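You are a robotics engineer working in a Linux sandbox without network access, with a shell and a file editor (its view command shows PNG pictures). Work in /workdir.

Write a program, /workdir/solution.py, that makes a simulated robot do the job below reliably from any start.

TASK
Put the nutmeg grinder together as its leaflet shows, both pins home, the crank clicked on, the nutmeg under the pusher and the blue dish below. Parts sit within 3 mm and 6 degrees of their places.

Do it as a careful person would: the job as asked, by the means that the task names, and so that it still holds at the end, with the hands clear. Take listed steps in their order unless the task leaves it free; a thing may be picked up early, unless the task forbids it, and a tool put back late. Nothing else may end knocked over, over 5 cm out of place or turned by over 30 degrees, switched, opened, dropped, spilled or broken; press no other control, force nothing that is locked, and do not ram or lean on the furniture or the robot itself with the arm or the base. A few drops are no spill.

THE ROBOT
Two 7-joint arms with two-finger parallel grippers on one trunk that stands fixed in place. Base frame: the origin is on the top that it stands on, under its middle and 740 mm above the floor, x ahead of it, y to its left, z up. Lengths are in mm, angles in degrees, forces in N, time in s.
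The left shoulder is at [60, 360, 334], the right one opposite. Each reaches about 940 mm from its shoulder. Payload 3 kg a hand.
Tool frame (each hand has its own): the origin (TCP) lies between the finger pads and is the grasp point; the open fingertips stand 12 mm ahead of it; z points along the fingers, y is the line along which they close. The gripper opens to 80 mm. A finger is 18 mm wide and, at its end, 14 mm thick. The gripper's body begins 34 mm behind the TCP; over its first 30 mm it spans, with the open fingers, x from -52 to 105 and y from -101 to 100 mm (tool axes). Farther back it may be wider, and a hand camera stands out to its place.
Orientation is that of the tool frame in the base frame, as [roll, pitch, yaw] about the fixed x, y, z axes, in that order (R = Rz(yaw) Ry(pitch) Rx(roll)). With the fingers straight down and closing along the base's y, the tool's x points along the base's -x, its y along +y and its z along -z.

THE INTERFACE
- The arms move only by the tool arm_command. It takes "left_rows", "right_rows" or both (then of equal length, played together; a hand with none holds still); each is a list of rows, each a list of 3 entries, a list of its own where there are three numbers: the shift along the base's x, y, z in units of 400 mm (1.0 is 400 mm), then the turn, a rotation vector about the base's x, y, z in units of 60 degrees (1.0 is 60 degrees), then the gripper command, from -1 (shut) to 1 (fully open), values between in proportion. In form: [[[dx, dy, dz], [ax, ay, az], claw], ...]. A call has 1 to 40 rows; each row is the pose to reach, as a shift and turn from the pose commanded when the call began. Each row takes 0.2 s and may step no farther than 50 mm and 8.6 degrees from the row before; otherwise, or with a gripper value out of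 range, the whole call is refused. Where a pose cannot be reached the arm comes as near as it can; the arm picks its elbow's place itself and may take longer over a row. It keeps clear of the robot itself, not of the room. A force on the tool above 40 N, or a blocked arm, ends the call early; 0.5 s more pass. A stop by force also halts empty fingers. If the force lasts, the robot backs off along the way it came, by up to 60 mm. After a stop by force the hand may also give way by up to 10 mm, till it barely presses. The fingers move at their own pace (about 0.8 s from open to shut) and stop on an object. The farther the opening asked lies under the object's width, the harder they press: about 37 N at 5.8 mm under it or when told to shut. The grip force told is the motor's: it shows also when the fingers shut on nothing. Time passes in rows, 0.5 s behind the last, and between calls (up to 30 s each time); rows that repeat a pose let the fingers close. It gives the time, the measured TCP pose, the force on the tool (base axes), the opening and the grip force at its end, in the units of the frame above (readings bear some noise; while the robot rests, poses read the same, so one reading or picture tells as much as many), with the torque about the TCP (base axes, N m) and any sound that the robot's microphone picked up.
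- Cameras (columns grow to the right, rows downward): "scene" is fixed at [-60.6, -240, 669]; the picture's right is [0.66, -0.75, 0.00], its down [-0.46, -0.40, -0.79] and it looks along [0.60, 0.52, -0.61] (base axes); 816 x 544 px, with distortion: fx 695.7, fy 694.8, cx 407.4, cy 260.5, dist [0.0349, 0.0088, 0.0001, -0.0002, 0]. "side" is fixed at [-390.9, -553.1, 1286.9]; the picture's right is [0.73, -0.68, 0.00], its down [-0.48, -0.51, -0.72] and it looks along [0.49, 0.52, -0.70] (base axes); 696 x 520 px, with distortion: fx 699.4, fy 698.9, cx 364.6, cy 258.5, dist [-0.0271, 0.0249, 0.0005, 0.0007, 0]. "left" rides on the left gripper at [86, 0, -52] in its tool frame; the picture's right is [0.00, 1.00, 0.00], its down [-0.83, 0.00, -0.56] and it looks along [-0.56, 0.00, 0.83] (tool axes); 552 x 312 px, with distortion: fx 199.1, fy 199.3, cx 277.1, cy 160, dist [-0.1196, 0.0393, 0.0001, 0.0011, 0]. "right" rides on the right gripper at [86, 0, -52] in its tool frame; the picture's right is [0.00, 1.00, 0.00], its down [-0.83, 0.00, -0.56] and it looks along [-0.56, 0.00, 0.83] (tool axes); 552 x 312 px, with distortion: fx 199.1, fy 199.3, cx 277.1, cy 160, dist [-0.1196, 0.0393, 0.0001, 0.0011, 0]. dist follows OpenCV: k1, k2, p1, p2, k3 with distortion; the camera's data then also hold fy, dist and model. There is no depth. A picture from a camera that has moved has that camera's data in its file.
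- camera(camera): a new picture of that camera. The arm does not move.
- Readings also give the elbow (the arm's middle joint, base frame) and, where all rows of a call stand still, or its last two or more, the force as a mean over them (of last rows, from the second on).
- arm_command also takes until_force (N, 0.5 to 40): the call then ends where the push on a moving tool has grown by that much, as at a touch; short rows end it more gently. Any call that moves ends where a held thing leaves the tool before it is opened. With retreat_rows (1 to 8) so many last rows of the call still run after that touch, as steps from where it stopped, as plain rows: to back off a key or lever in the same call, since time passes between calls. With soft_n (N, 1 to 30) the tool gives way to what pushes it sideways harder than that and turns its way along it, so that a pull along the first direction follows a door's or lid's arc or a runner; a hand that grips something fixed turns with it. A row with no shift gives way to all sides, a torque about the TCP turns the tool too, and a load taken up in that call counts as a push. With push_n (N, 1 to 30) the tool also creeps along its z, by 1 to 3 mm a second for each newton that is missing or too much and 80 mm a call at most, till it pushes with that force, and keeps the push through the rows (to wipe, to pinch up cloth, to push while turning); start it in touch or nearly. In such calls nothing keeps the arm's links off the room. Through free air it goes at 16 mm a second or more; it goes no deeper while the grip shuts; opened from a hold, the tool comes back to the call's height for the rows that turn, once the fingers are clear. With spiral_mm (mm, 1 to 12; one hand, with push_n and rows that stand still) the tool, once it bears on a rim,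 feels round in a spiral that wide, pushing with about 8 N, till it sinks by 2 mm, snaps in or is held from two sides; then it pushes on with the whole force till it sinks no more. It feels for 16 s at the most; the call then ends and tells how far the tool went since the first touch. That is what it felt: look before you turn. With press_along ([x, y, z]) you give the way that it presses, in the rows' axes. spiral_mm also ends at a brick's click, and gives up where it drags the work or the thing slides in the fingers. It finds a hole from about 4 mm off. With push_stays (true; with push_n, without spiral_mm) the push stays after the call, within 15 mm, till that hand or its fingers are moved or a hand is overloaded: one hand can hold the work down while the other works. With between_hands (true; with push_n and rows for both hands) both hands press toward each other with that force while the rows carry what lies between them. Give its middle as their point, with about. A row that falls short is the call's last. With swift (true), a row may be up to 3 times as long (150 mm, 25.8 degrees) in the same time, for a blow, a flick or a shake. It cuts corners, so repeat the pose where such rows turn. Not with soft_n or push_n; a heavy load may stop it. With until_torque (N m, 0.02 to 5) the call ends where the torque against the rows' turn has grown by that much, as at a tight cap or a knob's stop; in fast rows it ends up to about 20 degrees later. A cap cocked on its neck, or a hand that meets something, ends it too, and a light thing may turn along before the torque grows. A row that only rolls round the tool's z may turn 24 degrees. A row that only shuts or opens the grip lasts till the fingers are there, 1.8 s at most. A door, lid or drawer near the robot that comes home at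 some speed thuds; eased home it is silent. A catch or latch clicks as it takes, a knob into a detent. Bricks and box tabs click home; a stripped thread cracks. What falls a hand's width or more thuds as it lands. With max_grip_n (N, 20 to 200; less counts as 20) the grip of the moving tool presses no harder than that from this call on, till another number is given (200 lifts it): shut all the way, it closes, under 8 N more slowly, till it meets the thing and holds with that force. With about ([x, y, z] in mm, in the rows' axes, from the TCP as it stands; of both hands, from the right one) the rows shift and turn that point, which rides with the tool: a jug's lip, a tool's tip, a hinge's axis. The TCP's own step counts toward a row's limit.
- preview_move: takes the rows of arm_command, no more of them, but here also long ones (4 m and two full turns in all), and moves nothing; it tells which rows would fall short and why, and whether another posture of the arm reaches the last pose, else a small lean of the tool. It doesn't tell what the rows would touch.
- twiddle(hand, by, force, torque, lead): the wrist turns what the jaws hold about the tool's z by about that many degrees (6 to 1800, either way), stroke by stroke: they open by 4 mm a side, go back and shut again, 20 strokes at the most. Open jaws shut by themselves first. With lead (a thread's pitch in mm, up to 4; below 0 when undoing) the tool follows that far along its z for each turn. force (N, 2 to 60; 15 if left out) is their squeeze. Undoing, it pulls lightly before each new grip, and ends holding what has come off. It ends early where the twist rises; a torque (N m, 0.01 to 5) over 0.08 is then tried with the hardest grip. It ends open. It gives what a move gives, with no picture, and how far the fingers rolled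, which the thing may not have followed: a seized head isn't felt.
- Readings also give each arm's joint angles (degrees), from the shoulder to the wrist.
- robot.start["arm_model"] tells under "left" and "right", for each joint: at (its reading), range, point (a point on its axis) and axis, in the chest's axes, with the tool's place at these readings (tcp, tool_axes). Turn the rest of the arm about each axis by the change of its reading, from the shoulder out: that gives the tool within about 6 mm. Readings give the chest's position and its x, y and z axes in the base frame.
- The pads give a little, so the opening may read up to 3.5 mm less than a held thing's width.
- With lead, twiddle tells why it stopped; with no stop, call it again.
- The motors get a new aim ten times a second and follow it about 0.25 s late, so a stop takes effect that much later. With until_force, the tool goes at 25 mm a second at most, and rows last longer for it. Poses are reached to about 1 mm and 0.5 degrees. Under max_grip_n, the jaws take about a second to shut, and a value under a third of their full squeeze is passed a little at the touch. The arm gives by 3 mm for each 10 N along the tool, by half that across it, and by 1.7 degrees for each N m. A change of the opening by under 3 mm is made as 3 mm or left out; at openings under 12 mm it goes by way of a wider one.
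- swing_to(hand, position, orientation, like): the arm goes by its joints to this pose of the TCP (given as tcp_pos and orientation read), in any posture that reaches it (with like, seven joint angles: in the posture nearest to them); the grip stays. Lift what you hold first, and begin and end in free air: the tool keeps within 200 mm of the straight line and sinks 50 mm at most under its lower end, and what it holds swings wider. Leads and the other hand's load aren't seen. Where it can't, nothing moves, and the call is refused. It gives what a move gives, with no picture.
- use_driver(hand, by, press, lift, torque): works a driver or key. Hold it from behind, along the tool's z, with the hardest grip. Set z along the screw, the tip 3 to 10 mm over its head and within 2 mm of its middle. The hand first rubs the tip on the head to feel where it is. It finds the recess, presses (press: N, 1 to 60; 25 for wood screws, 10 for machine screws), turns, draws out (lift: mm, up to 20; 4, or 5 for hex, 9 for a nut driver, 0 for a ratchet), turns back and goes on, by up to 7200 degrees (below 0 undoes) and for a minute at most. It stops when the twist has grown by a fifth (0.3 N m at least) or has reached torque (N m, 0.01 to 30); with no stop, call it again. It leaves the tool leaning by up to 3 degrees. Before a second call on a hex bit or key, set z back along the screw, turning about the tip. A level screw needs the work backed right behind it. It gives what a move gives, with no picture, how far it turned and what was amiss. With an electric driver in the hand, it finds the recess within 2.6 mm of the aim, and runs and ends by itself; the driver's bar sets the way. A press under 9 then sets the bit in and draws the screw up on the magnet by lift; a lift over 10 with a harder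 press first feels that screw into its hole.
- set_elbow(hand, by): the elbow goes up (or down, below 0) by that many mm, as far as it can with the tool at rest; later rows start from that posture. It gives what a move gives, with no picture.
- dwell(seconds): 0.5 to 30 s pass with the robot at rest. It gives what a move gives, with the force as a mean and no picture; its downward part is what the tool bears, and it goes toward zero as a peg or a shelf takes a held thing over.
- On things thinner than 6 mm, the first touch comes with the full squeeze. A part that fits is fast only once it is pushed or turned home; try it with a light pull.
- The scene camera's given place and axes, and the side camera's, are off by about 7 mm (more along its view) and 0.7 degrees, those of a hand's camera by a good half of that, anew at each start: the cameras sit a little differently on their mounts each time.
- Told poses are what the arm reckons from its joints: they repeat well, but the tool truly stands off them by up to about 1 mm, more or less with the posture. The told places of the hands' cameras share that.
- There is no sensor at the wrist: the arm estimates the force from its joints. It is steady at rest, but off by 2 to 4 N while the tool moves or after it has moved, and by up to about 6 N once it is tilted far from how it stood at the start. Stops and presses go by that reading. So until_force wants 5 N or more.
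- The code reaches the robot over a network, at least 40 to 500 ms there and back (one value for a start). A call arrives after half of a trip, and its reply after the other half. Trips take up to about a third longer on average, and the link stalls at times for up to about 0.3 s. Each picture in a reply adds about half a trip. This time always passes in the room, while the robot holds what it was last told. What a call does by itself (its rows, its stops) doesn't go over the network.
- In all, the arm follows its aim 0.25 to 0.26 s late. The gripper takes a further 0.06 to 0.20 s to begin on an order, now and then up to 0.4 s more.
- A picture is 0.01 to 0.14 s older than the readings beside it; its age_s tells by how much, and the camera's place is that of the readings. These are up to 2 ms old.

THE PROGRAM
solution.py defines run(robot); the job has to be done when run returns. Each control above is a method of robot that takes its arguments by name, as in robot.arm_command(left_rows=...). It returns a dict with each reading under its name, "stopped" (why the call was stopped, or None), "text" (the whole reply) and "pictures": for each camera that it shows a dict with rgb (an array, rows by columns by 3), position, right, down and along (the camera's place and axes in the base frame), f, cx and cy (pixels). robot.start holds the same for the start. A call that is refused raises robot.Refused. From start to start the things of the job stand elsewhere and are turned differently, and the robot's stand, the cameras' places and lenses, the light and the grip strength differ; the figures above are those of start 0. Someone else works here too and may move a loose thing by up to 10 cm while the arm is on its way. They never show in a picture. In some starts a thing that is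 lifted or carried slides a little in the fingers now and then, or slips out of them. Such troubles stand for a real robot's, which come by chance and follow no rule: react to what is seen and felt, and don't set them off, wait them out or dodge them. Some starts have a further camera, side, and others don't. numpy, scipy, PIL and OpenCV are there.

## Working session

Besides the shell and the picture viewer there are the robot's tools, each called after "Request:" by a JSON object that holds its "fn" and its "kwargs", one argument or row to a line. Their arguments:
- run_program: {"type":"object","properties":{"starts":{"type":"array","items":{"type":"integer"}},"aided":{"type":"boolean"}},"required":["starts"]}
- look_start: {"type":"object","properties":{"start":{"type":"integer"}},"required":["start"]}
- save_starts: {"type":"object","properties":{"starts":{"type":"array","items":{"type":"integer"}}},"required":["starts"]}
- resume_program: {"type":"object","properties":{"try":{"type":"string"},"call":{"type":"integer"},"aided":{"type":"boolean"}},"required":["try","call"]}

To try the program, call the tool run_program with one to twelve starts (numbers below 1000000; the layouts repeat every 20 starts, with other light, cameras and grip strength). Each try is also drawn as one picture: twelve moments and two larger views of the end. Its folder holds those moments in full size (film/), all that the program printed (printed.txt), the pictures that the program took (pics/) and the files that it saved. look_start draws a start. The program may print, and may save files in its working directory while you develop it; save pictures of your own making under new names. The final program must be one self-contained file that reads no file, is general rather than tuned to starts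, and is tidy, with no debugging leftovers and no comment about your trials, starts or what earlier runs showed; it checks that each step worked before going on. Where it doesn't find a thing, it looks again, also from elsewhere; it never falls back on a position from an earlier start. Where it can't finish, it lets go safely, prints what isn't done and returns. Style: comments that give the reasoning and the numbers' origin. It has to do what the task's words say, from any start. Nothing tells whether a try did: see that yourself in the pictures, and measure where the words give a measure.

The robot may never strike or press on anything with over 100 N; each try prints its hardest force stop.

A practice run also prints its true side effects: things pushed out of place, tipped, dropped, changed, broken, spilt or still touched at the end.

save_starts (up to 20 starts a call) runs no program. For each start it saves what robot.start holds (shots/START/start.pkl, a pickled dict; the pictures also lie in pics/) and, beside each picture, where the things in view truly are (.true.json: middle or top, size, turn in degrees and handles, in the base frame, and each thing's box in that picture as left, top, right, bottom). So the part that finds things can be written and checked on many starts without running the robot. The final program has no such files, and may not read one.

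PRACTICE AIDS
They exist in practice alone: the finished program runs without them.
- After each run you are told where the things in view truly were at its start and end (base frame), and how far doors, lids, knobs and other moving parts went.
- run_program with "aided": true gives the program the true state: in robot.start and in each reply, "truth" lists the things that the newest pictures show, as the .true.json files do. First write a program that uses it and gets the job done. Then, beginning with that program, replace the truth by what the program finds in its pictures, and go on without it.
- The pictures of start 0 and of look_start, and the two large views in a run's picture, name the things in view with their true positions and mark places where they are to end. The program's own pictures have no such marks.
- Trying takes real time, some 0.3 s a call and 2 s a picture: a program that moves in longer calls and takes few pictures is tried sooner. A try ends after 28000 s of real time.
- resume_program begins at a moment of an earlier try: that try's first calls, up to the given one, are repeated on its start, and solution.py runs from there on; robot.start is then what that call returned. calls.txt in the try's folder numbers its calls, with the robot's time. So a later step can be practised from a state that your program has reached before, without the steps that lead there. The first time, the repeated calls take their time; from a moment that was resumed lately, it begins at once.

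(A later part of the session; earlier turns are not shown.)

```bash
cd /workdir; ls; wc -l src/*.py
```

```text
bak
dev
pics
runs
shots
solution.py
src
start0
    95 src/a_geom.py
   142 src/b_parts.py
   113 src/c_kin.py
    78 src/d_space.py
   205 src/e_vision.py
   207 src/f_find.py
   259 src/g_arm.py
   368 src/h_plan.py
   598 src/i_job.py
  2065 total
```

```bash
cd /workdir; cat src/a_geom.py src/b_parts.py src/c_kin.py
```

```text
"""Assembles the nutmeg grinder as its leaflet shows."""
from collections import namedtuple
from functools import lru_cache

import cv2
import numpy as np
from numpy.linalg import inv
from scipy.spatial.transform import Rotation

# ---------------------------------------------------------------------------
# Poses: 4x4 matrices, in mm and degrees
# ---------------------------------------------------------------------------


def unit(v):
    v = np.asarray(v, float)
    return v / (np.linalg.norm(v, axis=-1, keepdims=True) + 1e-12)


def pose(p=(0, 0, 0), R=None):
    T = np.eye(4)
    T[:3, 3] = p
    if R is not None:
        T[:3, :3] = R
    return T


def twist(v):
    """The pose of a shift (first three numbers) and a rotation vector (last three)."""
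    return pose(v[:3], Rotation.from_rotvec(np.array(v[3:], float), degrees=True).as_matrix())


def untwist(T):
    return np.r_[T[:3, 3], Rotation.from_matrix(T[:3, :3]).as_rotvec(degrees=True)]


def turn(axis, angle):
    """Turns about the x, y or z axis (0, 1, 2); an array of angles gives a stack of poses."""
    a = np.radians(angle)
    T = np.zeros(np.shape(a) + (4, 4)) + np.eye(4)
    i, j = (axis + 1) % 3, (axis + 2) % 3
    T[..., i, i] = T[..., j, j] = np.cos(a)
    T[..., j, i], T[..., i, j] = np.sin(a), -np.sin(a)
    return T


def RX(a):
    return turn(0, a)


def RY(a):
    return turn(1, a)


def RZ(a):
    return turn(2, a)


def TR(x, y, z):
    return pose((x, y, z))


def apply(T, P):
    return np.asarray(P) @ T[:3, :3].T + T[:3, 3]


def shifted(T, v):
    return pose(v) @ T


def yaw_of(T):
    return np.degrees(np.arctan2(T[1, 0], T[0, 0]))


def wrap(a, period=360):
    return (a + period / 2) % period - period / 2


def gap(A, B):
    """How far apart two poses are, in mm and in degrees."""
    d = untwist(inv(A) @ B)
    return np.linalg.norm(d[:3]), np.linalg.norm(d[3:])


def line(A, B, step=20.0, angle=5.0):
    """Poses on the straight way from A (left out) to B."""
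    mm, deg = gap(A, B)
    n = max(1, int(np.ceil(max(mm / step, deg / angle))))
    spin = untwist(inv(A) @ B) * [0, 0, 0, 1, 1, 1]
    return [shifted(A @ twist(spin * k / n), (B[:3, 3] - A[:3, 3]) * k / n) for k in range(1, n + 1)]


EYE4 = np.eye(4)
UP = np.array([0, 0, 1.0])
DOWN = RY(180)      # the tool with its fingers down, closing along y, the camera on the -x side


# ---------------------------------------------------------------------------
# The parts. Sizes were measured in close-up pictures; they are those of the edges as a camera sees
# them, which bevels draw in by some tenths of a mm.
# ---------------------------------------------------------------------------


class Shape:
    """A thing's surface (what it hides), its edges (what is seen of it) and its bulk (what may be hit)."""

    def __init__(self):
        self.tri = np.zeros((0, 3, 3))
        self.edges = np.zeros((0, 13))      # point, direction, the two faces' normals, whether it is sharp
        self.solids = []                    # pose, half sizes, whether it is round about its z

    def loft(self, rings, T=EYE4):
        """Joins rings of points by faces. The rings run up the outside and down the inside."""
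        G = np.array([apply(T, ring) for ring in rings])
        H = np.roll(G, -1, 1)
        N = unit(np.cross(H[1:] - G[:-1], G[1:] - H[:-1]))
        tri = np.concatenate([np.stack([G[:-1], H[:-1], H[1:]], 2), np.stack([G[:-1], H[1:], G[1:]], 2)])
        tri = tri.reshape(-1, 3, 3)
        area = np.linalg.norm(np.cross(tri[:, 1] - tri[:, 0], tri[:, 2] - tri[:, 0]), axis=1)
        self.tri = np.vstack([self.tri, tri[area > 1e-6]])
        for i in range(len(G) - 1):
            for j in range(G.shape[1]):
                self.edge(G[i, j], G[i + 1, j], N[i, j], N[i, j - 1])
                if i:
                    self.edge(G[i, j], H[i, j], N[i - 1, j], N[i, j])
        return self

    def edge(self, a, b, n1, n2, sharp=False):
        length = np.linalg.norm(b - a)
        if length > 0.3:
            n = max(1, int(round(length / 2.5)))
            points = a + (np.arange(n)[:, None] + 0.5) / n * (b - a)
            rest = np.r_[(b - a) / length, n1, n2, sharp or n1 @ n2 < 0.8]
            self.edges = np.vstack([self.edges, np.c_[points, np.tile(rest, (n, 1))]])

    def turned(self, profile, T=EYE4, sides=32):
        a = np.arange(sides) * 2 * np.pi / sides
        return self.loft([np.c_[r * np.cos(a), r * np.sin(a), z + 0 * a] for r, z in profile], T)

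    def square(self, profile, T=EYE4):
        return self.loft([[[r, r, z], [-r, r, z], [-r, -r, z], [r, -r, z]] for r, z in profile], T)

    def block(self, low, high, T=EYE4):
        middle, half = (np.array(high) + low) / 2, (np.array(high) - low) / 2
        return self.square([(0, -1), (1, -1), (1, 1), (0, 1)], T @ pose(middle, np.diag(half)))

    def plate(self, x, y, z, corner):
        a = np.radians(np.arange(24) % 6 * 18 + np.arange(24) // 6 * 90)
        mid = np.radians(45 + np.arange(24) // 6 * 90)
        rim = np.c_[np.sign(np.cos(mid)) * (x - corner) + corner * np.cos(a),
                    np.sign(np.sin(mid)) * (y - corner) + corner * np.sin(a)]
        return self.loft([np.c_[rim * k, h + 0 * a] for k, h in ((0, 0), (1, 0), (1, z), (0, z))])

    def ball(self, r, T):
        return self.turned([(r * np.sin(a), -r * np.cos(a)) for a in np.linspace(0, np.pi, 11)], T, 20)

    def hole(self, r, T):
        """The rim of a hole in a flat face."""
        sides = max(12, int(r * 2.4))
        a = np.arange(sides + 1) * 2 * np.pi / sides
        P = apply(T, np.c_[np.cos(a), np.sin(a), 0 * a] * r / np.cos(np.pi / sides))
        for i in range(sides):
            self.edge(P[i], P[i + 1], T[:3, 2], T[:3, 2], True)
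        return self

    def cross_holes(self, x, half, z):
        return self.hole(3.35, TR(x, half, z) @ RX(-90)).hole(3.35, TR(x, -half, z) @ RX(90))

    def bulk(self, half, T, is_round=False):
        self.solids.append((T, np.array(half, float), is_round))
        return self


SOCKET_X, RECESS_X = -34.0, 32.0        # along the base, from its middle
AXLE_Z = 52.8                           # the drum's axis over the housing's foot


def make_shapes():
    """Standing parts have their origin under their middle; pin, drum and crank have their axis along z."""
    s = {name: Shape() for name in ("base", "column", "housing", "pin", "drum", "crank", "chute", "nutmeg",
                                    "pusher", "dish", "rest", "leaflet")}
    (s["base"].plate(74.8, 51.7, 15.4, 10)
     .square([(21.85, 14), (21.85, 38.4), (15.6, 38.4), (15.6, 14)], TR(SOCKET_X, 0, 0))
     .cross_holes(SOCKET_X, 21.85, 28.8).hole(23.6, TR(RECESS_X, 0, 15.5))
     .bulk((75, 52, 8), TR(0, 0, 8)).bulk((22, 22, 12), TR(SOCKET_X, 0, 27)))
    (s["column"].square([(0, 0), (13.7, 0), (14.9, 1.3), (14.9, 78.5), (13.7, 79.8), (0, 79.8)])
     .cross_holes(0, 14.9, 13).cross_holes(0, 14.9, 67).bulk((15, 15, 40), TR(0, 0, 40)))
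    axle = TR(0, 0, AXLE_Z) @ RY(90)
    (s["housing"].square([(0, 0), (21.9, 0), (21.9, 26), (0, 26)]).cross_holes(0, 21.9, 10.5)
     .square([(22.6, 68), (22.6, 92.4), (18.6, 92.4), (18.6, 81), (0, 81)])
     .turned([(0, -28.8), (28.1, -28.8), (28.1, 24.8), (23.5, 24.8), (23.5, -25), (0, -25)], axle, 48)
     .hole(8.2, axle @ TR(0, 0, -28.8) @ RY(180))
     .bulk((22.6, 22.6, 46.5), TR(0, 0, 46.5)).bulk((28.2, 28.2, 27), axle @ TR(0, 0, -2), True))
    # The pin's origin lies in its head's inner face.
    (s["pin"].square([(0, -22), (7.4, -22), (9, -20.4), (9, -1.6), (7.4, 0), (0, 0)])
     .turned([(3, 0), (3, 45.5), (1.3, 49), (0, 49)], sides=16)
     .bulk((9, 9, 11), TR(0, 0, -11)).bulk((3, 3, 24.5), TR(0, 0, 24.5), True))
    # The drum's origin lies in its rim's outer face.
    (s["drum"].turned([(0, 60), (20.1, 60), (20.1, 0), (25.25, 0), (25.25, 5.7), (22.7, 5.7), (22.7, 64.4),
                       (0, 64.4)], sides=48).turned([(7.5, 64.4), (7.5, 86.2), (6.2, 87.7), (0, 87.7)], sides=20)
     .bulk((25.4, 25.4, 3), TR(0, 0, 3), True).bulk((23, 23, 32.5), TR(0, 0, 32.5), True)
     .bulk((7.5, 7.5, 12), TR(0, 0, 76), True))
    # The crank's origin lies in its hub's closed end; its arm runs along x.
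    (s["crank"].turned([(0, 0), (14, 0), (14, 22), (8.1, 22), (8.1, 5), (0, 5)])
     .block((10, -7.6, 0), (62.8, 7.6, 4.6)).ball(13.8, TR(55.5, 0, -14))
     .bulk((14, 14, 11), TR(0, 0, 11), True).bulk((27, 8, 2.5), TR(36, 0, 2.5))
     .bulk((14, 14, 13), TR(56, 0, -13), True))
    (s["chute"].square([(14.5, 0), (17.9, 0), (17.9, 41.3), (14.5, 41.3), (14.5, 0)])
     .bulk((18, 18, 21), TR(0, 0, 21)))
    s["nutmeg"].ball(10.9, TR(0, 0, 11)).bulk((11, 11, 11), TR(0, 0, 11), True)
    (s["pusher"].square([(0, 0), (13.75, 0), (13.75, 36.3), (0, 36.3)])
     .turned([(7.7, 36), (7.7, 41), (11.45, 44.2), (11.45, 55.7), (7, 59.9), (0, 59.9)], sides=24)
     .bulk((14, 14, 19), TR(0, 0, 19)).bulk((12, 12, 12), TR(0, 0, 48), True))
    (s["dish"].turned([(0, 0), (20.7, 0), (28.1, 23.4), (26.1, 23.4), (18.7, 2), (0, 2)], sides=48)
     .bulk((28, 28, 12), TR(0, 0, 12), True))
    # The rest is a board with a hole to hang it by, two forks for the pins and two rails for the drum.
    (s["rest"].plate(124.8, 54.8, 9.6, 10).hole(6, TR(-100, 28, 9.7)).bulk((125, 55, 5), TR(0, 0, 5))
     .bulk((35, 6, 10.5), TR(-40, 5, 10.5)).bulk((25, 18, 10.5), TR(68, 0, 10.5)))
    # The leaflet's origin lies under the middle of its foot edge. It leans back by 30 degrees, and the wall
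    # stands behind its prop.
    (s["leaflet"].block((-210, 0, 0), (210, 2, 300), TR(0, 0, 5) @ RX(-30))
     .bulk((212, 60, 158), RX(-30) @ TR(0, 57, 153)).bulk((900, 100, 900), TR(0, 295, 0)))
    s["pin1"] = s["pin2"] = s["pin"]
    return s


SHAPES = make_shapes()


def finger_shape(width):
    """What the fingers may hide in their hand's picture, in the tool frame, drawn a little too large."""
    shape = Shape()
    for side in (1, -1):
        shape.loft([[[x, side * (width / 2 + y), z] for x, y in ((h, b), (-h, b), (-h, a), (h, a))][::side]
                    for h, a, b, z in ((0, 12, 12, -45), (14, 1, 30, -45), (11.5, -1, 17, -10), (11, -1, 15, 14),
                                       (0, 7, 7, 14))])
    return shape


# ---------------------------------------------------------------------------
# Arm kinematics
# ---------------------------------------------------------------------------

# Link lengths as robot.start["arm_model"] gives them: shoulder to elbow, the elbow's offset, elbow to
# wrist, the wrist's offset, and from there to the TCP.
UPPER, CRANKED, FORE, WRIST, TOOL = 316.0, 82.5, 384.0, 88.0, 207.0
JOINT_ROOM = 2.0        # degrees that every planned pose keeps from the joints' ends
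LINK_A, LINK_B = np.hypot(UPPER, CRANKED), np.hypot(FORE, CRANKED)


class Chain:
    """One arm's joints. Poses are planned with joint 3 at zero, which is the posture with the elbow on top."""

    def __init__(self, start, hand):
        model = start["arm_model"][hand]
        self.shoulder = np.array(start["chest position"]) + model["point"][0]
        self.limits = np.array(model["range"], float)
        # The two arms are mirror images: their rolling joints count the opposite way.
        self.sign = float(np.sign(model["axis"][0][2]))
        self.swivel = 0.0

    def frames(self, q):
        """Frames of elbow, wrist (before and after its bend) and tool for a stack of joint readings."""
        q = np.asarray(q, float)
        s = self.sign
        elbow = (pose(self.shoulder) @ RZ(s * q[..., 0]) @ RY(q[..., 1]) @ RZ(s * q[..., 2])
                 @ TR(CRANKED, 0, UPPER))
        fore = elbow @ RY(q[..., 3]) @ TR(-CRANKED, 0, FORE) @ RZ(s * q[..., 4])
        wrist = fore @ RY(q[..., 5])
        tool = wrist @ TR(-WRIST, 0, TOOL) @ RZ(s * q[..., 6])
        return elbow, fore, wrist, tool

    def solve(self, T):
        """Joint readings for a stack of tool poses, and the degrees left to the nearest joint's end.

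        Joint 7 is swept: each value fixes the wrist point, and so the forearm. Where the wrist's
        bending axis stands square to that forearm, the chain closes."""
        T = np.asarray(T, float).reshape(-1, 4, 4)
        sweep = np.linspace(*self.limits[6], 42)
        miss = self._close(T[:, None], sweep[None])[1]
        i, j = np.nonzero(miss[:, :-1] * miss[:, 1:] <= 0)
        q7 = sweep[j] + (sweep[1] - sweep[0]) * miss[i, j] / (miss[i, j] - miss[i, j + 1] + 1e-12)
        q = self._close(T[i], q7)[0]
        room = np.nan_to_num(self.room(q), nan=-99.0)
        rank = np.minimum(room, 0) * 100 - np.abs(q[:, 4])
        best, left = np.zeros((len(T), 7)), np.full(len(T), -99.0)
        order = np.argsort(np.nan_to_num(rank, nan=-1e9))
        best[i[order]], left[i[order]] = q[order], room[order]
        if self.swivel:
            best = np.nan_to_num(self._swivelled(T, best[:, 6] + self.swivel))
            left = np.where(left > -99, self.room(best), -99.0)
        return best, left

    def room(self, q):
        room = np.minimum(q - self.limits[:, 0], self.limits[:, 1] - q)
        # The elbow is straight at 27 degrees (its two offsets), which ends the reach before its limit does. With
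        # the forearm rolled over and the wrist bent backward, the arm would not get there by itself.
        return np.minimum.reduce([room.min(-1), q[..., 3] - 35, 125 - np.abs(q[..., 4]), q[..., 5] - 5])

    def _wrist(self, T, q7):
        """The wrist's axes, and its point as seen from the shoulder."""
        a = np.radians(self.sign * q7)[..., None]
        z = T[..., :3, 2] + 0 * a
        x = T[..., :3, 0] * np.cos(a) - T[..., :3, 1] * np.sin(a)
        y = T[..., :3, 1] * np.cos(a) + T[..., :3, 0] * np.sin(a)
        return x, y, z, T[..., :3, 3] - TOOL * z + WRIST * x - self.shoulder

    def _close(self, T, q7):
        x, y, z, w = self._wrist(T, q7)
        d = np.linalg.norm(w, axis=-1)
        with np.errstate(invalid="ignore"):
            lift = np.arccos((d * d + LINK_A ** 2 - LINK_B ** 2) / (2 * d * LINK_A))
            bend = np.arccos((d * d - LINK_A ** 2 - LINK_B ** 2) / (2 * LINK_A * LINK_B))
        q1 = np.arctan2(w[..., 1], w[..., 0])
        q2 = np.arccos(w[..., 2] / d) - lift - np.arctan2(CRANKED, UPPER)
        q4 = bend + np.arctan2(CRANKED, UPPER) + np.arctan2(CRANKED, FORE)
        fore = np.stack([np.sin(q2 + q4) * np.cos(q1), np.sin(q2 + q4) * np.sin(q1), np.cos(q2 + q4)], -1)
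        side = np.stack([-np.sin(q1), np.cos(q1), 0 * q1], -1)
        q5 = np.arctan2((np.cross(side, y) * fore).sum(-1), (side * y).sum(-1))
        q6 = np.arctan2((np.cross(fore, z) * y).sum(-1), (fore * z).sum(-1))
        s = self.sign
        q = np.degrees(np.stack([s * q1, q2, 0 * q1, q4, s * q5, q6, 0 * q1], -1))
        q[..., 6] = q7
        return q, (fore * y).sum(-1)

    def _swivelled(self, T, q7):
        """Joint readings with joint 3 free. The wrist's distance from the shoulder fixes the elbow's bend, and
        the forearm stands square to the wrist's bending axis."""
        def dot(u, v):
            return (u * v).sum(-1, keepdims=True)

        x, y, z, w = self._wrist(T, q7)
        with np.errstate(invalid="ignore"):
            q4 = (np.arccos((dot(w, w) - LINK_A ** 2 - LINK_B ** 2) / (2 * LINK_A * LINK_B))
                  + np.arctan2(CRANKED, UPPER) + np.arctan2(CRANKED, FORE))
            across = CRANKED * np.cos(q4) - UPPER * np.sin(q4) - CRANKED     # w in the forearm's frame
            along = CRANKED * np.sin(q4) + UPPER * np.cos(q4) + FORE
            q6 = np.arccos(along / np.hypot(dot(w, x), dot(w, z))) - np.arctan2(dot(w, x), dot(w, z))
        fore_z = z * np.cos(q6) - x * np.sin(q6)
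        fore_x = (w - along * fore_z) / across
        fore_y = np.cross(fore_z, fore_x)
        q5 = np.arctan2(dot(np.cross(fore_y, y), fore_z), dot(fore_y, y))
        upper = fore_z * np.cos(q4) - fore_x * np.sin(q4)
        # The upper arm may count as leaning forward or back; the way with less roll in joint 3 is taken.
        forward = np.where(dot(np.cross(UP, upper), fore_y) < 0, -1, 1)
        side = unit(np.cross(UP, upper)) * forward
        q1, q2 = np.arctan2(-side[..., :1], side[..., 1:2]), forward * np.arccos(np.clip(upper[..., 2:], -1, 1))
        q3 = np.arctan2(dot(np.cross(side, fore_y), upper), dot(side, fore_y))
        s = self.sign
        return np.concatenate([np.degrees(np.concatenate([s * q1, q2, s * q3, q4, s * q5, q6], -1)), q7[..., None]], -1)
```

```bash
cd /workdir; cat src/d_space.py src/g_arm.py
```

```text
# ---------------------------------------------------------------------------
# Clearance: the moving arm is a set of balls, what it may hit a set of blocks and cylinders
# ---------------------------------------------------------------------------


def skin(low, high, step, margin):
    """Balls of radius `margin` all over a block's surface."""
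    axes = [np.linspace(a, b, int(np.ceil(abs(b - a) / step)) + 1) for a, b in zip(low, high)]
    P = np.stack(np.meshgrid(*axes), -1).reshape(-1, 3)
    P = P[(np.isclose(P, low) | np.isclose(P, high)).any(1)]
    return np.c_[P, np.full(len(P), margin)]


def rod(a, b, radius, n):
    return np.c_[np.linspace(a, b, n), np.full(n, radius)]


def placed(T, balls):
    """Balls as they lie at each pose of a stack."""
    out = np.empty(T.shape[:-2] + balls.T.shape, np.float32)
    out[..., :3, :], out[..., 3, :] = T[..., :3, :3] @ balls.T[:3] + T[..., :3, 3:], balls.T[3]
    return np.swapaxes(out, -1, -2)


# The gripper's body narrows toward the fingers; the camera stands out on its +x side and a plug on its
# -x side. Each keeps 4 mm of air.
HAND = np.vstack([skin((-22, -101, -60), (22, 101, -34), 13, 4), rod((0, -78, -78), (0, 78, -78), 37, 9),
                  skin((-52, -16, -100), (-30, 16, -44), 14, 4),
                  skin((64, -21, -72), (105, 21, -34), 14, 4), rod((30, 0, -95), (70, 0, -65), 16, 4),
                  rod((0, 0, -120), (0, 0, -150), 52, 2), rod((30, 30, -135), (-30, 30, -135), 50, 3),
                  rod((30, -30, -135), (-30, -30, -135), 50, 3)])
WRIST_LINK = np.vstack([rod((-WRIST, 0, 50), (-WRIST, 0, -35), 58, 3), rod((-WRIST, 0, 0), (0, 0, 0), 62, 3)])
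FOREARM = np.vstack([rod((0, 0, -270), (0, 0, 0), 68, 6), rod((0, -65, -90), (0, -65, 0), 55, 3),
                     rod((0, 65, -90), (0, 65, 0), 55, 3)])
ELBOW = np.vstack([rod((0, -50, 0), (0, 50, 0), 72, 3), rod((-CRANKED, 0, -150), (-CRANKED, 0, -60), 70, 2)])
SHOULDER = np.vstack([rod((0, -55, 0), (0, 55, 0), 68, 3), rod((0, 0, 60), (0, 0, 110), 68, 2)])


@lru_cache(maxsize=200)
def finger_balls(width):
    """Fingers are 18 mm wide and 14 mm thick at the tip, and thicker toward the body."""
    half = np.vstack([skin((-9, width / 2, -8), (9, width / 2 + 14, 12), 7, 1),
                      skin((-10, width / 2 + 4, -34), (10, width / 2 + 24, -18), 10, 1.5)])
    return np.vstack([half, half * [1, -1, 1, 1]])


def load_balls(name, T):
    """A carried part, T being its pose in the tool frame."""
    return np.vstack([placed(T @ S, skin(-half, half, 14, 1)) for S, half, _ in SHAPES[name].solids])


def solids_of(places, but=()):
    return [(T @ S, half, is_round) for name, T in places.items() if name not in but
            for S, half, is_round in SHAPES[name].solids]


def distance(balls, solids, far=40.0, table=True):
    """The least distance (`far` at most) from each set of balls in a stack to the solids and the table."""
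    balls = np.ascontiguousarray(np.swapaxes(balls, 1, 2))
    P, radius = balls[:, :3], balls[:, 3:]
    low, high = (P - radius).min(2), (P + radius).max(2)
    least = np.minimum(low[:, 2], far) if table else np.full(len(balls), float(far))
    if solids:
        T, half = (np.array([solid[k] for solid in solids], np.float32) for k in (0, 1))
        extent = (np.abs(T[:, :3, :3]) @ half[..., None])[..., 0] + far
        near = ((low[:, None] < T[:, :3, 3] + extent) & (high[:, None] > T[:, :3, 3] - extent)).all(2)
        for k in np.nonzero(near.any(0))[0]:
            i = near[:, k]
            x, y, z = np.abs(T[k, :3, :3].T @ (P[i] - T[k, :3, 3:])).swapaxes(0, 1)
            if solids[k][2]:
                x, y = np.sqrt(x * x + y * y), 0 * y
            x, y, z = x - half[k, 0], y - half[k, 1], z - half[k, 2]
            inside = np.minimum(np.maximum(np.maximum(x, y), z), 0)
            outside = np.sqrt(np.maximum(x, 0) ** 2 + np.maximum(y, 0) ** 2 + np.maximum(z, 0) ** 2)
            least[i] = np.minimum(least[i], (outside + inside - radius[i, 0]).min(1))
    return least.astype(float)


# ---------------------------------------------------------------------------
# Moving an arm
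# ---------------------------------------------------------------------------


SLIDE = 20.0    # mm that a part may slide before it leaves the fingers: the length of their pads


class Trouble(Exception):
    """A step did not work; the text says what was seen or felt."""


class Arm:
    def __init__(self, job, hand, parking):
        self.job, self.robot, self.hand = job, job.robot, hand
        self.chain = Chain(self.robot.start, hand)
        self.mount = Mount()
        self.opening = 80.0                 # what the fingers were last told
        self.load, self.grip = None, None   # the part in the hand, and its pose in the tool frame
        self.taken, self.held_width = None, 0.0     # that pose and the opening when it was gripped
        self.source = None                  # where it lay before
        self.marks, self.slid = None, False     # its edges in the last picture, and whether they have ever moved
        self.daring = 0.0                   # how much of the margins a plan may use up
        self.parking, self.parked = parking, self.chain.solve(parking)[0][0]
        self.other = None
        self.barred = []                    # poses that looked reachable, but are not

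    def read(self, what):
        return np.array(self.job.reply[self.hand + "_" + what], float)

    @property
    def T(self):
        return pose(self.read("tcp_pos"), Rotation.from_euler("xyz", self.read("orientation"), degrees=True).as_matrix())

    @property
    def width(self):
        return float(self.read("width"))

    def force(self):
        key = "mean force" if self.hand + "_mean force" in self.job.reply else "ft_force"
        return self.read(key)

    def as_rows(self, poses):
        """Rows through poses. They count from the pose as it reads, so a steady sag drops out."""
        now = self.T
        return {self.hand + "_rows": [[((T[:3, 3] - now[:3, 3]) / 400).tolist(), (untwist(T @ inv(now))[3:] / 60).tolist(),
                                       self.opening / 40 - 1] for T in poses]}

    def rows(self, poses, opening=None, **options):
        self.opening = self.opening if opening is None else float(np.clip(opening, 0, 80))
        return self.job.call("arm_command", **self.as_rows(poses), **options)

    def step(self, shift):
        """Rows for a small shift. Under load they must count from the pose as commanded, not as it reads."""
        return {self.hand + "_rows": [[(np.asarray(shift) / 400).tolist(), [0, 0, 0], self.opening / 40 - 1]] * 3}

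    def check_load(self):
        if self.load and (self.width < self.held_width - 6 or "left the tool" in str(self.job.reply["stopped"])):
            name, self.load = self.load, None
            self.job.places[name] = self.T @ self.grip
            self.job.lost.add(name)
            raise Trouble(f"the {name} slipped out of the fingers")

    def load_balls(self):
        """The part in the hand. One that has slid may hang lower."""
        if self.load:
            lower = inv(self.T) @ shifted(self.T @ self.grip, -UP * SLIDE)
            return np.vstack([load_balls(self.load, T) for T in [self.grip] + [lower] * self.slid])
        return None

    def follow(self, poses, opening=None):
        """Runs through poses in free air, and makes sure that it got there."""
        while poses:
            now = self.T
            # The arm shares a turn of the hand out among its joints, so its elbow is seen to every 70 degrees.
            n = next((k for k, T in enumerate(poses[:38]) if k and gap(now, T)[1] > 70), min(len(poses), 38))
            piece, poses = poses[:n], poses[n:]
            reply = self.rows(line(now, piece[0], 45, 8) + piece[1:], opening)
            self.check_load()
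            if reply["stopped"] or gap(self.T, piece[-1])[0] > 8:
                self.barred.append((poses or piece)[-1])
                raise Trouble(f"the {self.hand} arm did not get where it was sent ({reply['stopped'] or 'out of reach'})")
            self.tidy_elbow()

    def move(self, T, step=20.0, opening=None):
        self.follow(line(self.T, T, step), opening)

    def settle(self, T):
        """Takes out what a move left of its error."""
        for _ in range(2):
            mm, degrees = gap(self.T, T)
            if mm > 0.25 or degrees > 0.15:
                self.rows(line(self.T, T, 5) + [T])

    def fingers(self, opening, **options):
        self.rows([self.T] * 2, opening, **options)
        for _ in range(4):
            before = self.width
            self.rows([self.T])
            if abs(self.width - before) < 0.3:
                break

    def push(self, way, length, force, step=1.5):
        """Goes up to `length` along `way` till the push has grown by `force`; tells whether it touched."""
        now = self.T
        reply = self.rows(line(now, shifted(now, way * length), max(step, length / 38)), until_force=force)
        self.check_load()
        return bool(reply["stopped"])

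    def tidy_elbow(self):
        """The arm lets its elbow drift aside; the plans, and the room to the wall, count on it on top."""
        q, room = self.chain.solve(self.T)
        if room[0] > 0 and np.linalg.norm(self.chain.frames(q[0])[0][:3, 3] - self.read("elbow")) > 35:
            self.job.call("set_elbow", hand=self.hand, by=100)

    def reaches(self, T):
        """Asks the robot, which keeps a wider berth of itself in places, whether a pose can be had."""
        self.other.park()
        first, last = self.chain.solve([self.T, T])[0]
        way = list(self.chain.frames(np.linspace(first, last, 8)[1:-1])[3]) + [T]
        if "no clear posture" in self.job.call("preview_move", **self.as_rows(way))["text"]:
            self.barred.append(T)
            dbg("  barred", self.hand, fmt(T))
            return False
        return True

    def look(self):
        reply = self.job.call("camera", camera=self.hand)
        dbg_look(self, reply)
        load = [(SHAPES[self.load], self.T @ self.grip)] if self.load else []
        return View(reply["pictures"][self.hand], self.mount, self.T, self.width, load)

    def links(self, q):
        elbow, fore, wrist, _ = self.chain.frames(q)
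        shoulder = elbow @ TR(-CRANKED, 0, -UPPER) @ RZ(-self.chain.sign * q[..., 2])
        return np.concatenate([placed(shoulder, SHOULDER), placed(elbow, ELBOW), placed(fore, FOREARM),
                               placed(wrist, WRIST_LINK)], -2)

    def pedestals(self):
        """Both arms' fixed feet and the camera mast between them, as they measure in the pictures, with the
        berth that the robot keeps of them."""
        feet = [(pose(arm.chain.shoulder * [1, 1, 0] + [0, 0, z]), np.array([r, r, h]), True)
                for arm, radius in ((self, 78), (self.other, 87)) for r, z, h in ((90, 30, 30), (radius, 200, 200))]
        between = (self.chain.shoulder + self.other.chain.shoulder) / 2
        return feet + [(pose(between), np.array([60, 60, 600]), True)]

    def as_solids(self, q=None):
        """This arm as something that the other may hit."""
        q = self.read("joint angles") if q is None else q
        tool = self.chain.frames(q)[3]
        balls = [(pose(b[:3]), np.full(3, b[3]), True) for b in self.links(q)]
        return balls + [(tool @ TR(0, 0, -80), np.array([32, 104, 46]), False),
                        (tool @ TR(70, 0, -65), np.array([38, 22, 32]), False),
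                        (tool @ TR(0, 0, -11), np.array([11, 60, 23]), False),
                        (tool @ TR(0, 0, -140), np.array([75, 75, 30]), True)]

    def hand_clearance(self, tool, width, solids, extra=None, far=40.0, fingers=1.0):
        """Air (mm, beyond the margins) between the hand at each pose and the solids. That at the fingers
        counts `fingers` times."""
        hand = HAND if extra is None else np.vstack([HAND, extra])
        return np.minimum(distance(placed(tool, hand), solids + self.pedestals(), far),
                          fingers * distance(placed(tool, finger_balls(width)), solids, far / fingers))

    def clearance(self, q, width, solids, extra=None, far=40.0, fingers=1.0):
        """The same for the whole arm in each posture."""
        return np.minimum(self.hand_clearance(self.chain.frames(q)[3], width, solids, extra, far, fingers),
                          distance(self.links(q), solids, far))

    def can_be_at(self, T, load=True):
        """Whether the arm reaches a pose, and touches nothing there (with its load, if that counts)."""
        q, room = self.chain.solve(T)
        solids = solids_of(self.job.places, but=[self.load]) + self.other.as_solids()
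        return room[0] > 0 and self.clearance(q, self.width, solids, self.load_balls() if load else None)[0] > -3

    def way_to(self, T, opening=None):
        """Poses that lead to T and keep clear of all that is known, straight in the joints if that will do."""
        solids = solids_of(self.job.places, but=[self.load]) + self.other.as_solids()
        width = self.width if self.load or opening is None else max(self.width, opening)
        load = self.load_balls()
        (first, last), room = self.chain.solve([self.T, T])
        if room[0] < -10:
            first = self.read("joint angles")
        ends = self.clearance(np.array([first, last]), width, solids, load)

        def postures(way):
            return np.vstack([np.linspace(a, b, int(np.abs(b - a).max() / 2.5) + 2)[1:] for a, b in zip(way, way[1:])])

        def is_clear(q, air):
            # Near its ends, a way needs no more air than they have themselves.
            P = self.chain.frames(np.vstack([first, q]))[3][:, :3, 3]
            wanted = np.minimum.reduce([np.full(len(q), air),
                                        ends[0] - 1 + air / 100 * np.linalg.norm(P[1:] - P[0], axis=1),
                                        ends[1] - 1 + air / 100 * np.linalg.norm(P[1:] - P[-1], axis=1)])
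            return all((self.clearance(q[k::4], width, solids, load, air + 1) >= wanted[k::4]).all()
                       for k in (2, 0, 1, 3) if len(q) > k)

        for air, tries in ((15, 30), (8, 120), (3, 300)) if room[1] > 0 and ends[1] > -3 else ():
            for q in map(postures, self.ways(first, last, tries)):
                if is_clear(q, air):
                    dbg("   way", self.hand, air, len(q)) if air < 15 else None
                    poses = list(self.chain.frames(q)[3][:-1]) + [T]
                    return thinned(self.T, poses, 25 if self.load else 40)
        return None

    def travel(self, T, opening=None):
        way = self.way_to(T, opening)
        if way is None:
            self.barred.append(T)
            raise Trouble(f"the {self.hand} arm finds no clear way")
        self.follow(way, opening)

    def look_from(self, poses):
        """A list with one picture, from the first of the poses that can be got to; or an empty one."""
        self.other.park()
        for T in poses:
            way = self.can_be_at(T) and self.way_to(T, 80)
            if way:
                self.follow(way, None if self.load else 80)
                return [self.look()]
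        return []

    def come_over(self, T):
        """Brings the load to a pose or, if there is room, so far above it that a slide on the way does no harm."""
        self.other.park()
        high = shifted(T, UP * SLIDE)
        self.travel(high if self.can_be_at(high) else T)

    def park(self):
        if gap(self.T, self.parking)[0] > 20:
            self.travel(self.parking)

    def ways(self, first, last, tries):
        """Ways in the joints: the straight one, then over the top, then by random postures; short ones first."""
        def exits(q):
            T = self.chain.frames(q)[3]
            poses = [shifted(T @ TR(0, 0, -back), UP * up) for up in (50, 110, 180) for back in (0, 50)]
            found, room = self.chain.solve(poses)
            return [[]] + [[p] for p, r in zip(found, room) if r > JOINT_ROOM and np.abs(p - q).max() < 60]

        yield from sorted(([first] + a + b + [last] for a in exits(first) for b in exits(last)),
                          key=lambda way: np.abs(np.diff(way, axis=0)[:, :6]).max(1).sum() + len(way))
        dice = np.random.default_rng(tries)
        for k in range(tries):
            # Leaning the upper arm back and opening the elbow lifts the hand and hardly tilts it.
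            spread, lift = np.array([1, 1, 0, 1, 1, 1, 2]) * (4 + 25 * k / tries), np.array([0, -12, 0, 0, 0, 12, 0])
            vias = [first + (last - first) * t + dice.normal(size=7) * spread + lift for t in np.sort(dice.random(1 + k % 2))]
            yield [first, *np.clip(vias, self.chain.limits[:, 0] + JOINT_ROOM, self.chain.limits[:, 1] - JOINT_ROOM), last]


def thinned(start, poses, step):
    """As few of the poses as keep each row within `step` mm and 7 degrees."""
    kept = [start]
    for before, T in zip([start] + poses, poses):
        mm, degrees = gap(kept[-1], T)
        if (mm > step or degrees > 7) and before is not kept[-1]:
            kept += line(kept[-1], before, step, 7)
    return kept[1:] + line(kept[-1], poses[-1], step, 7)
```

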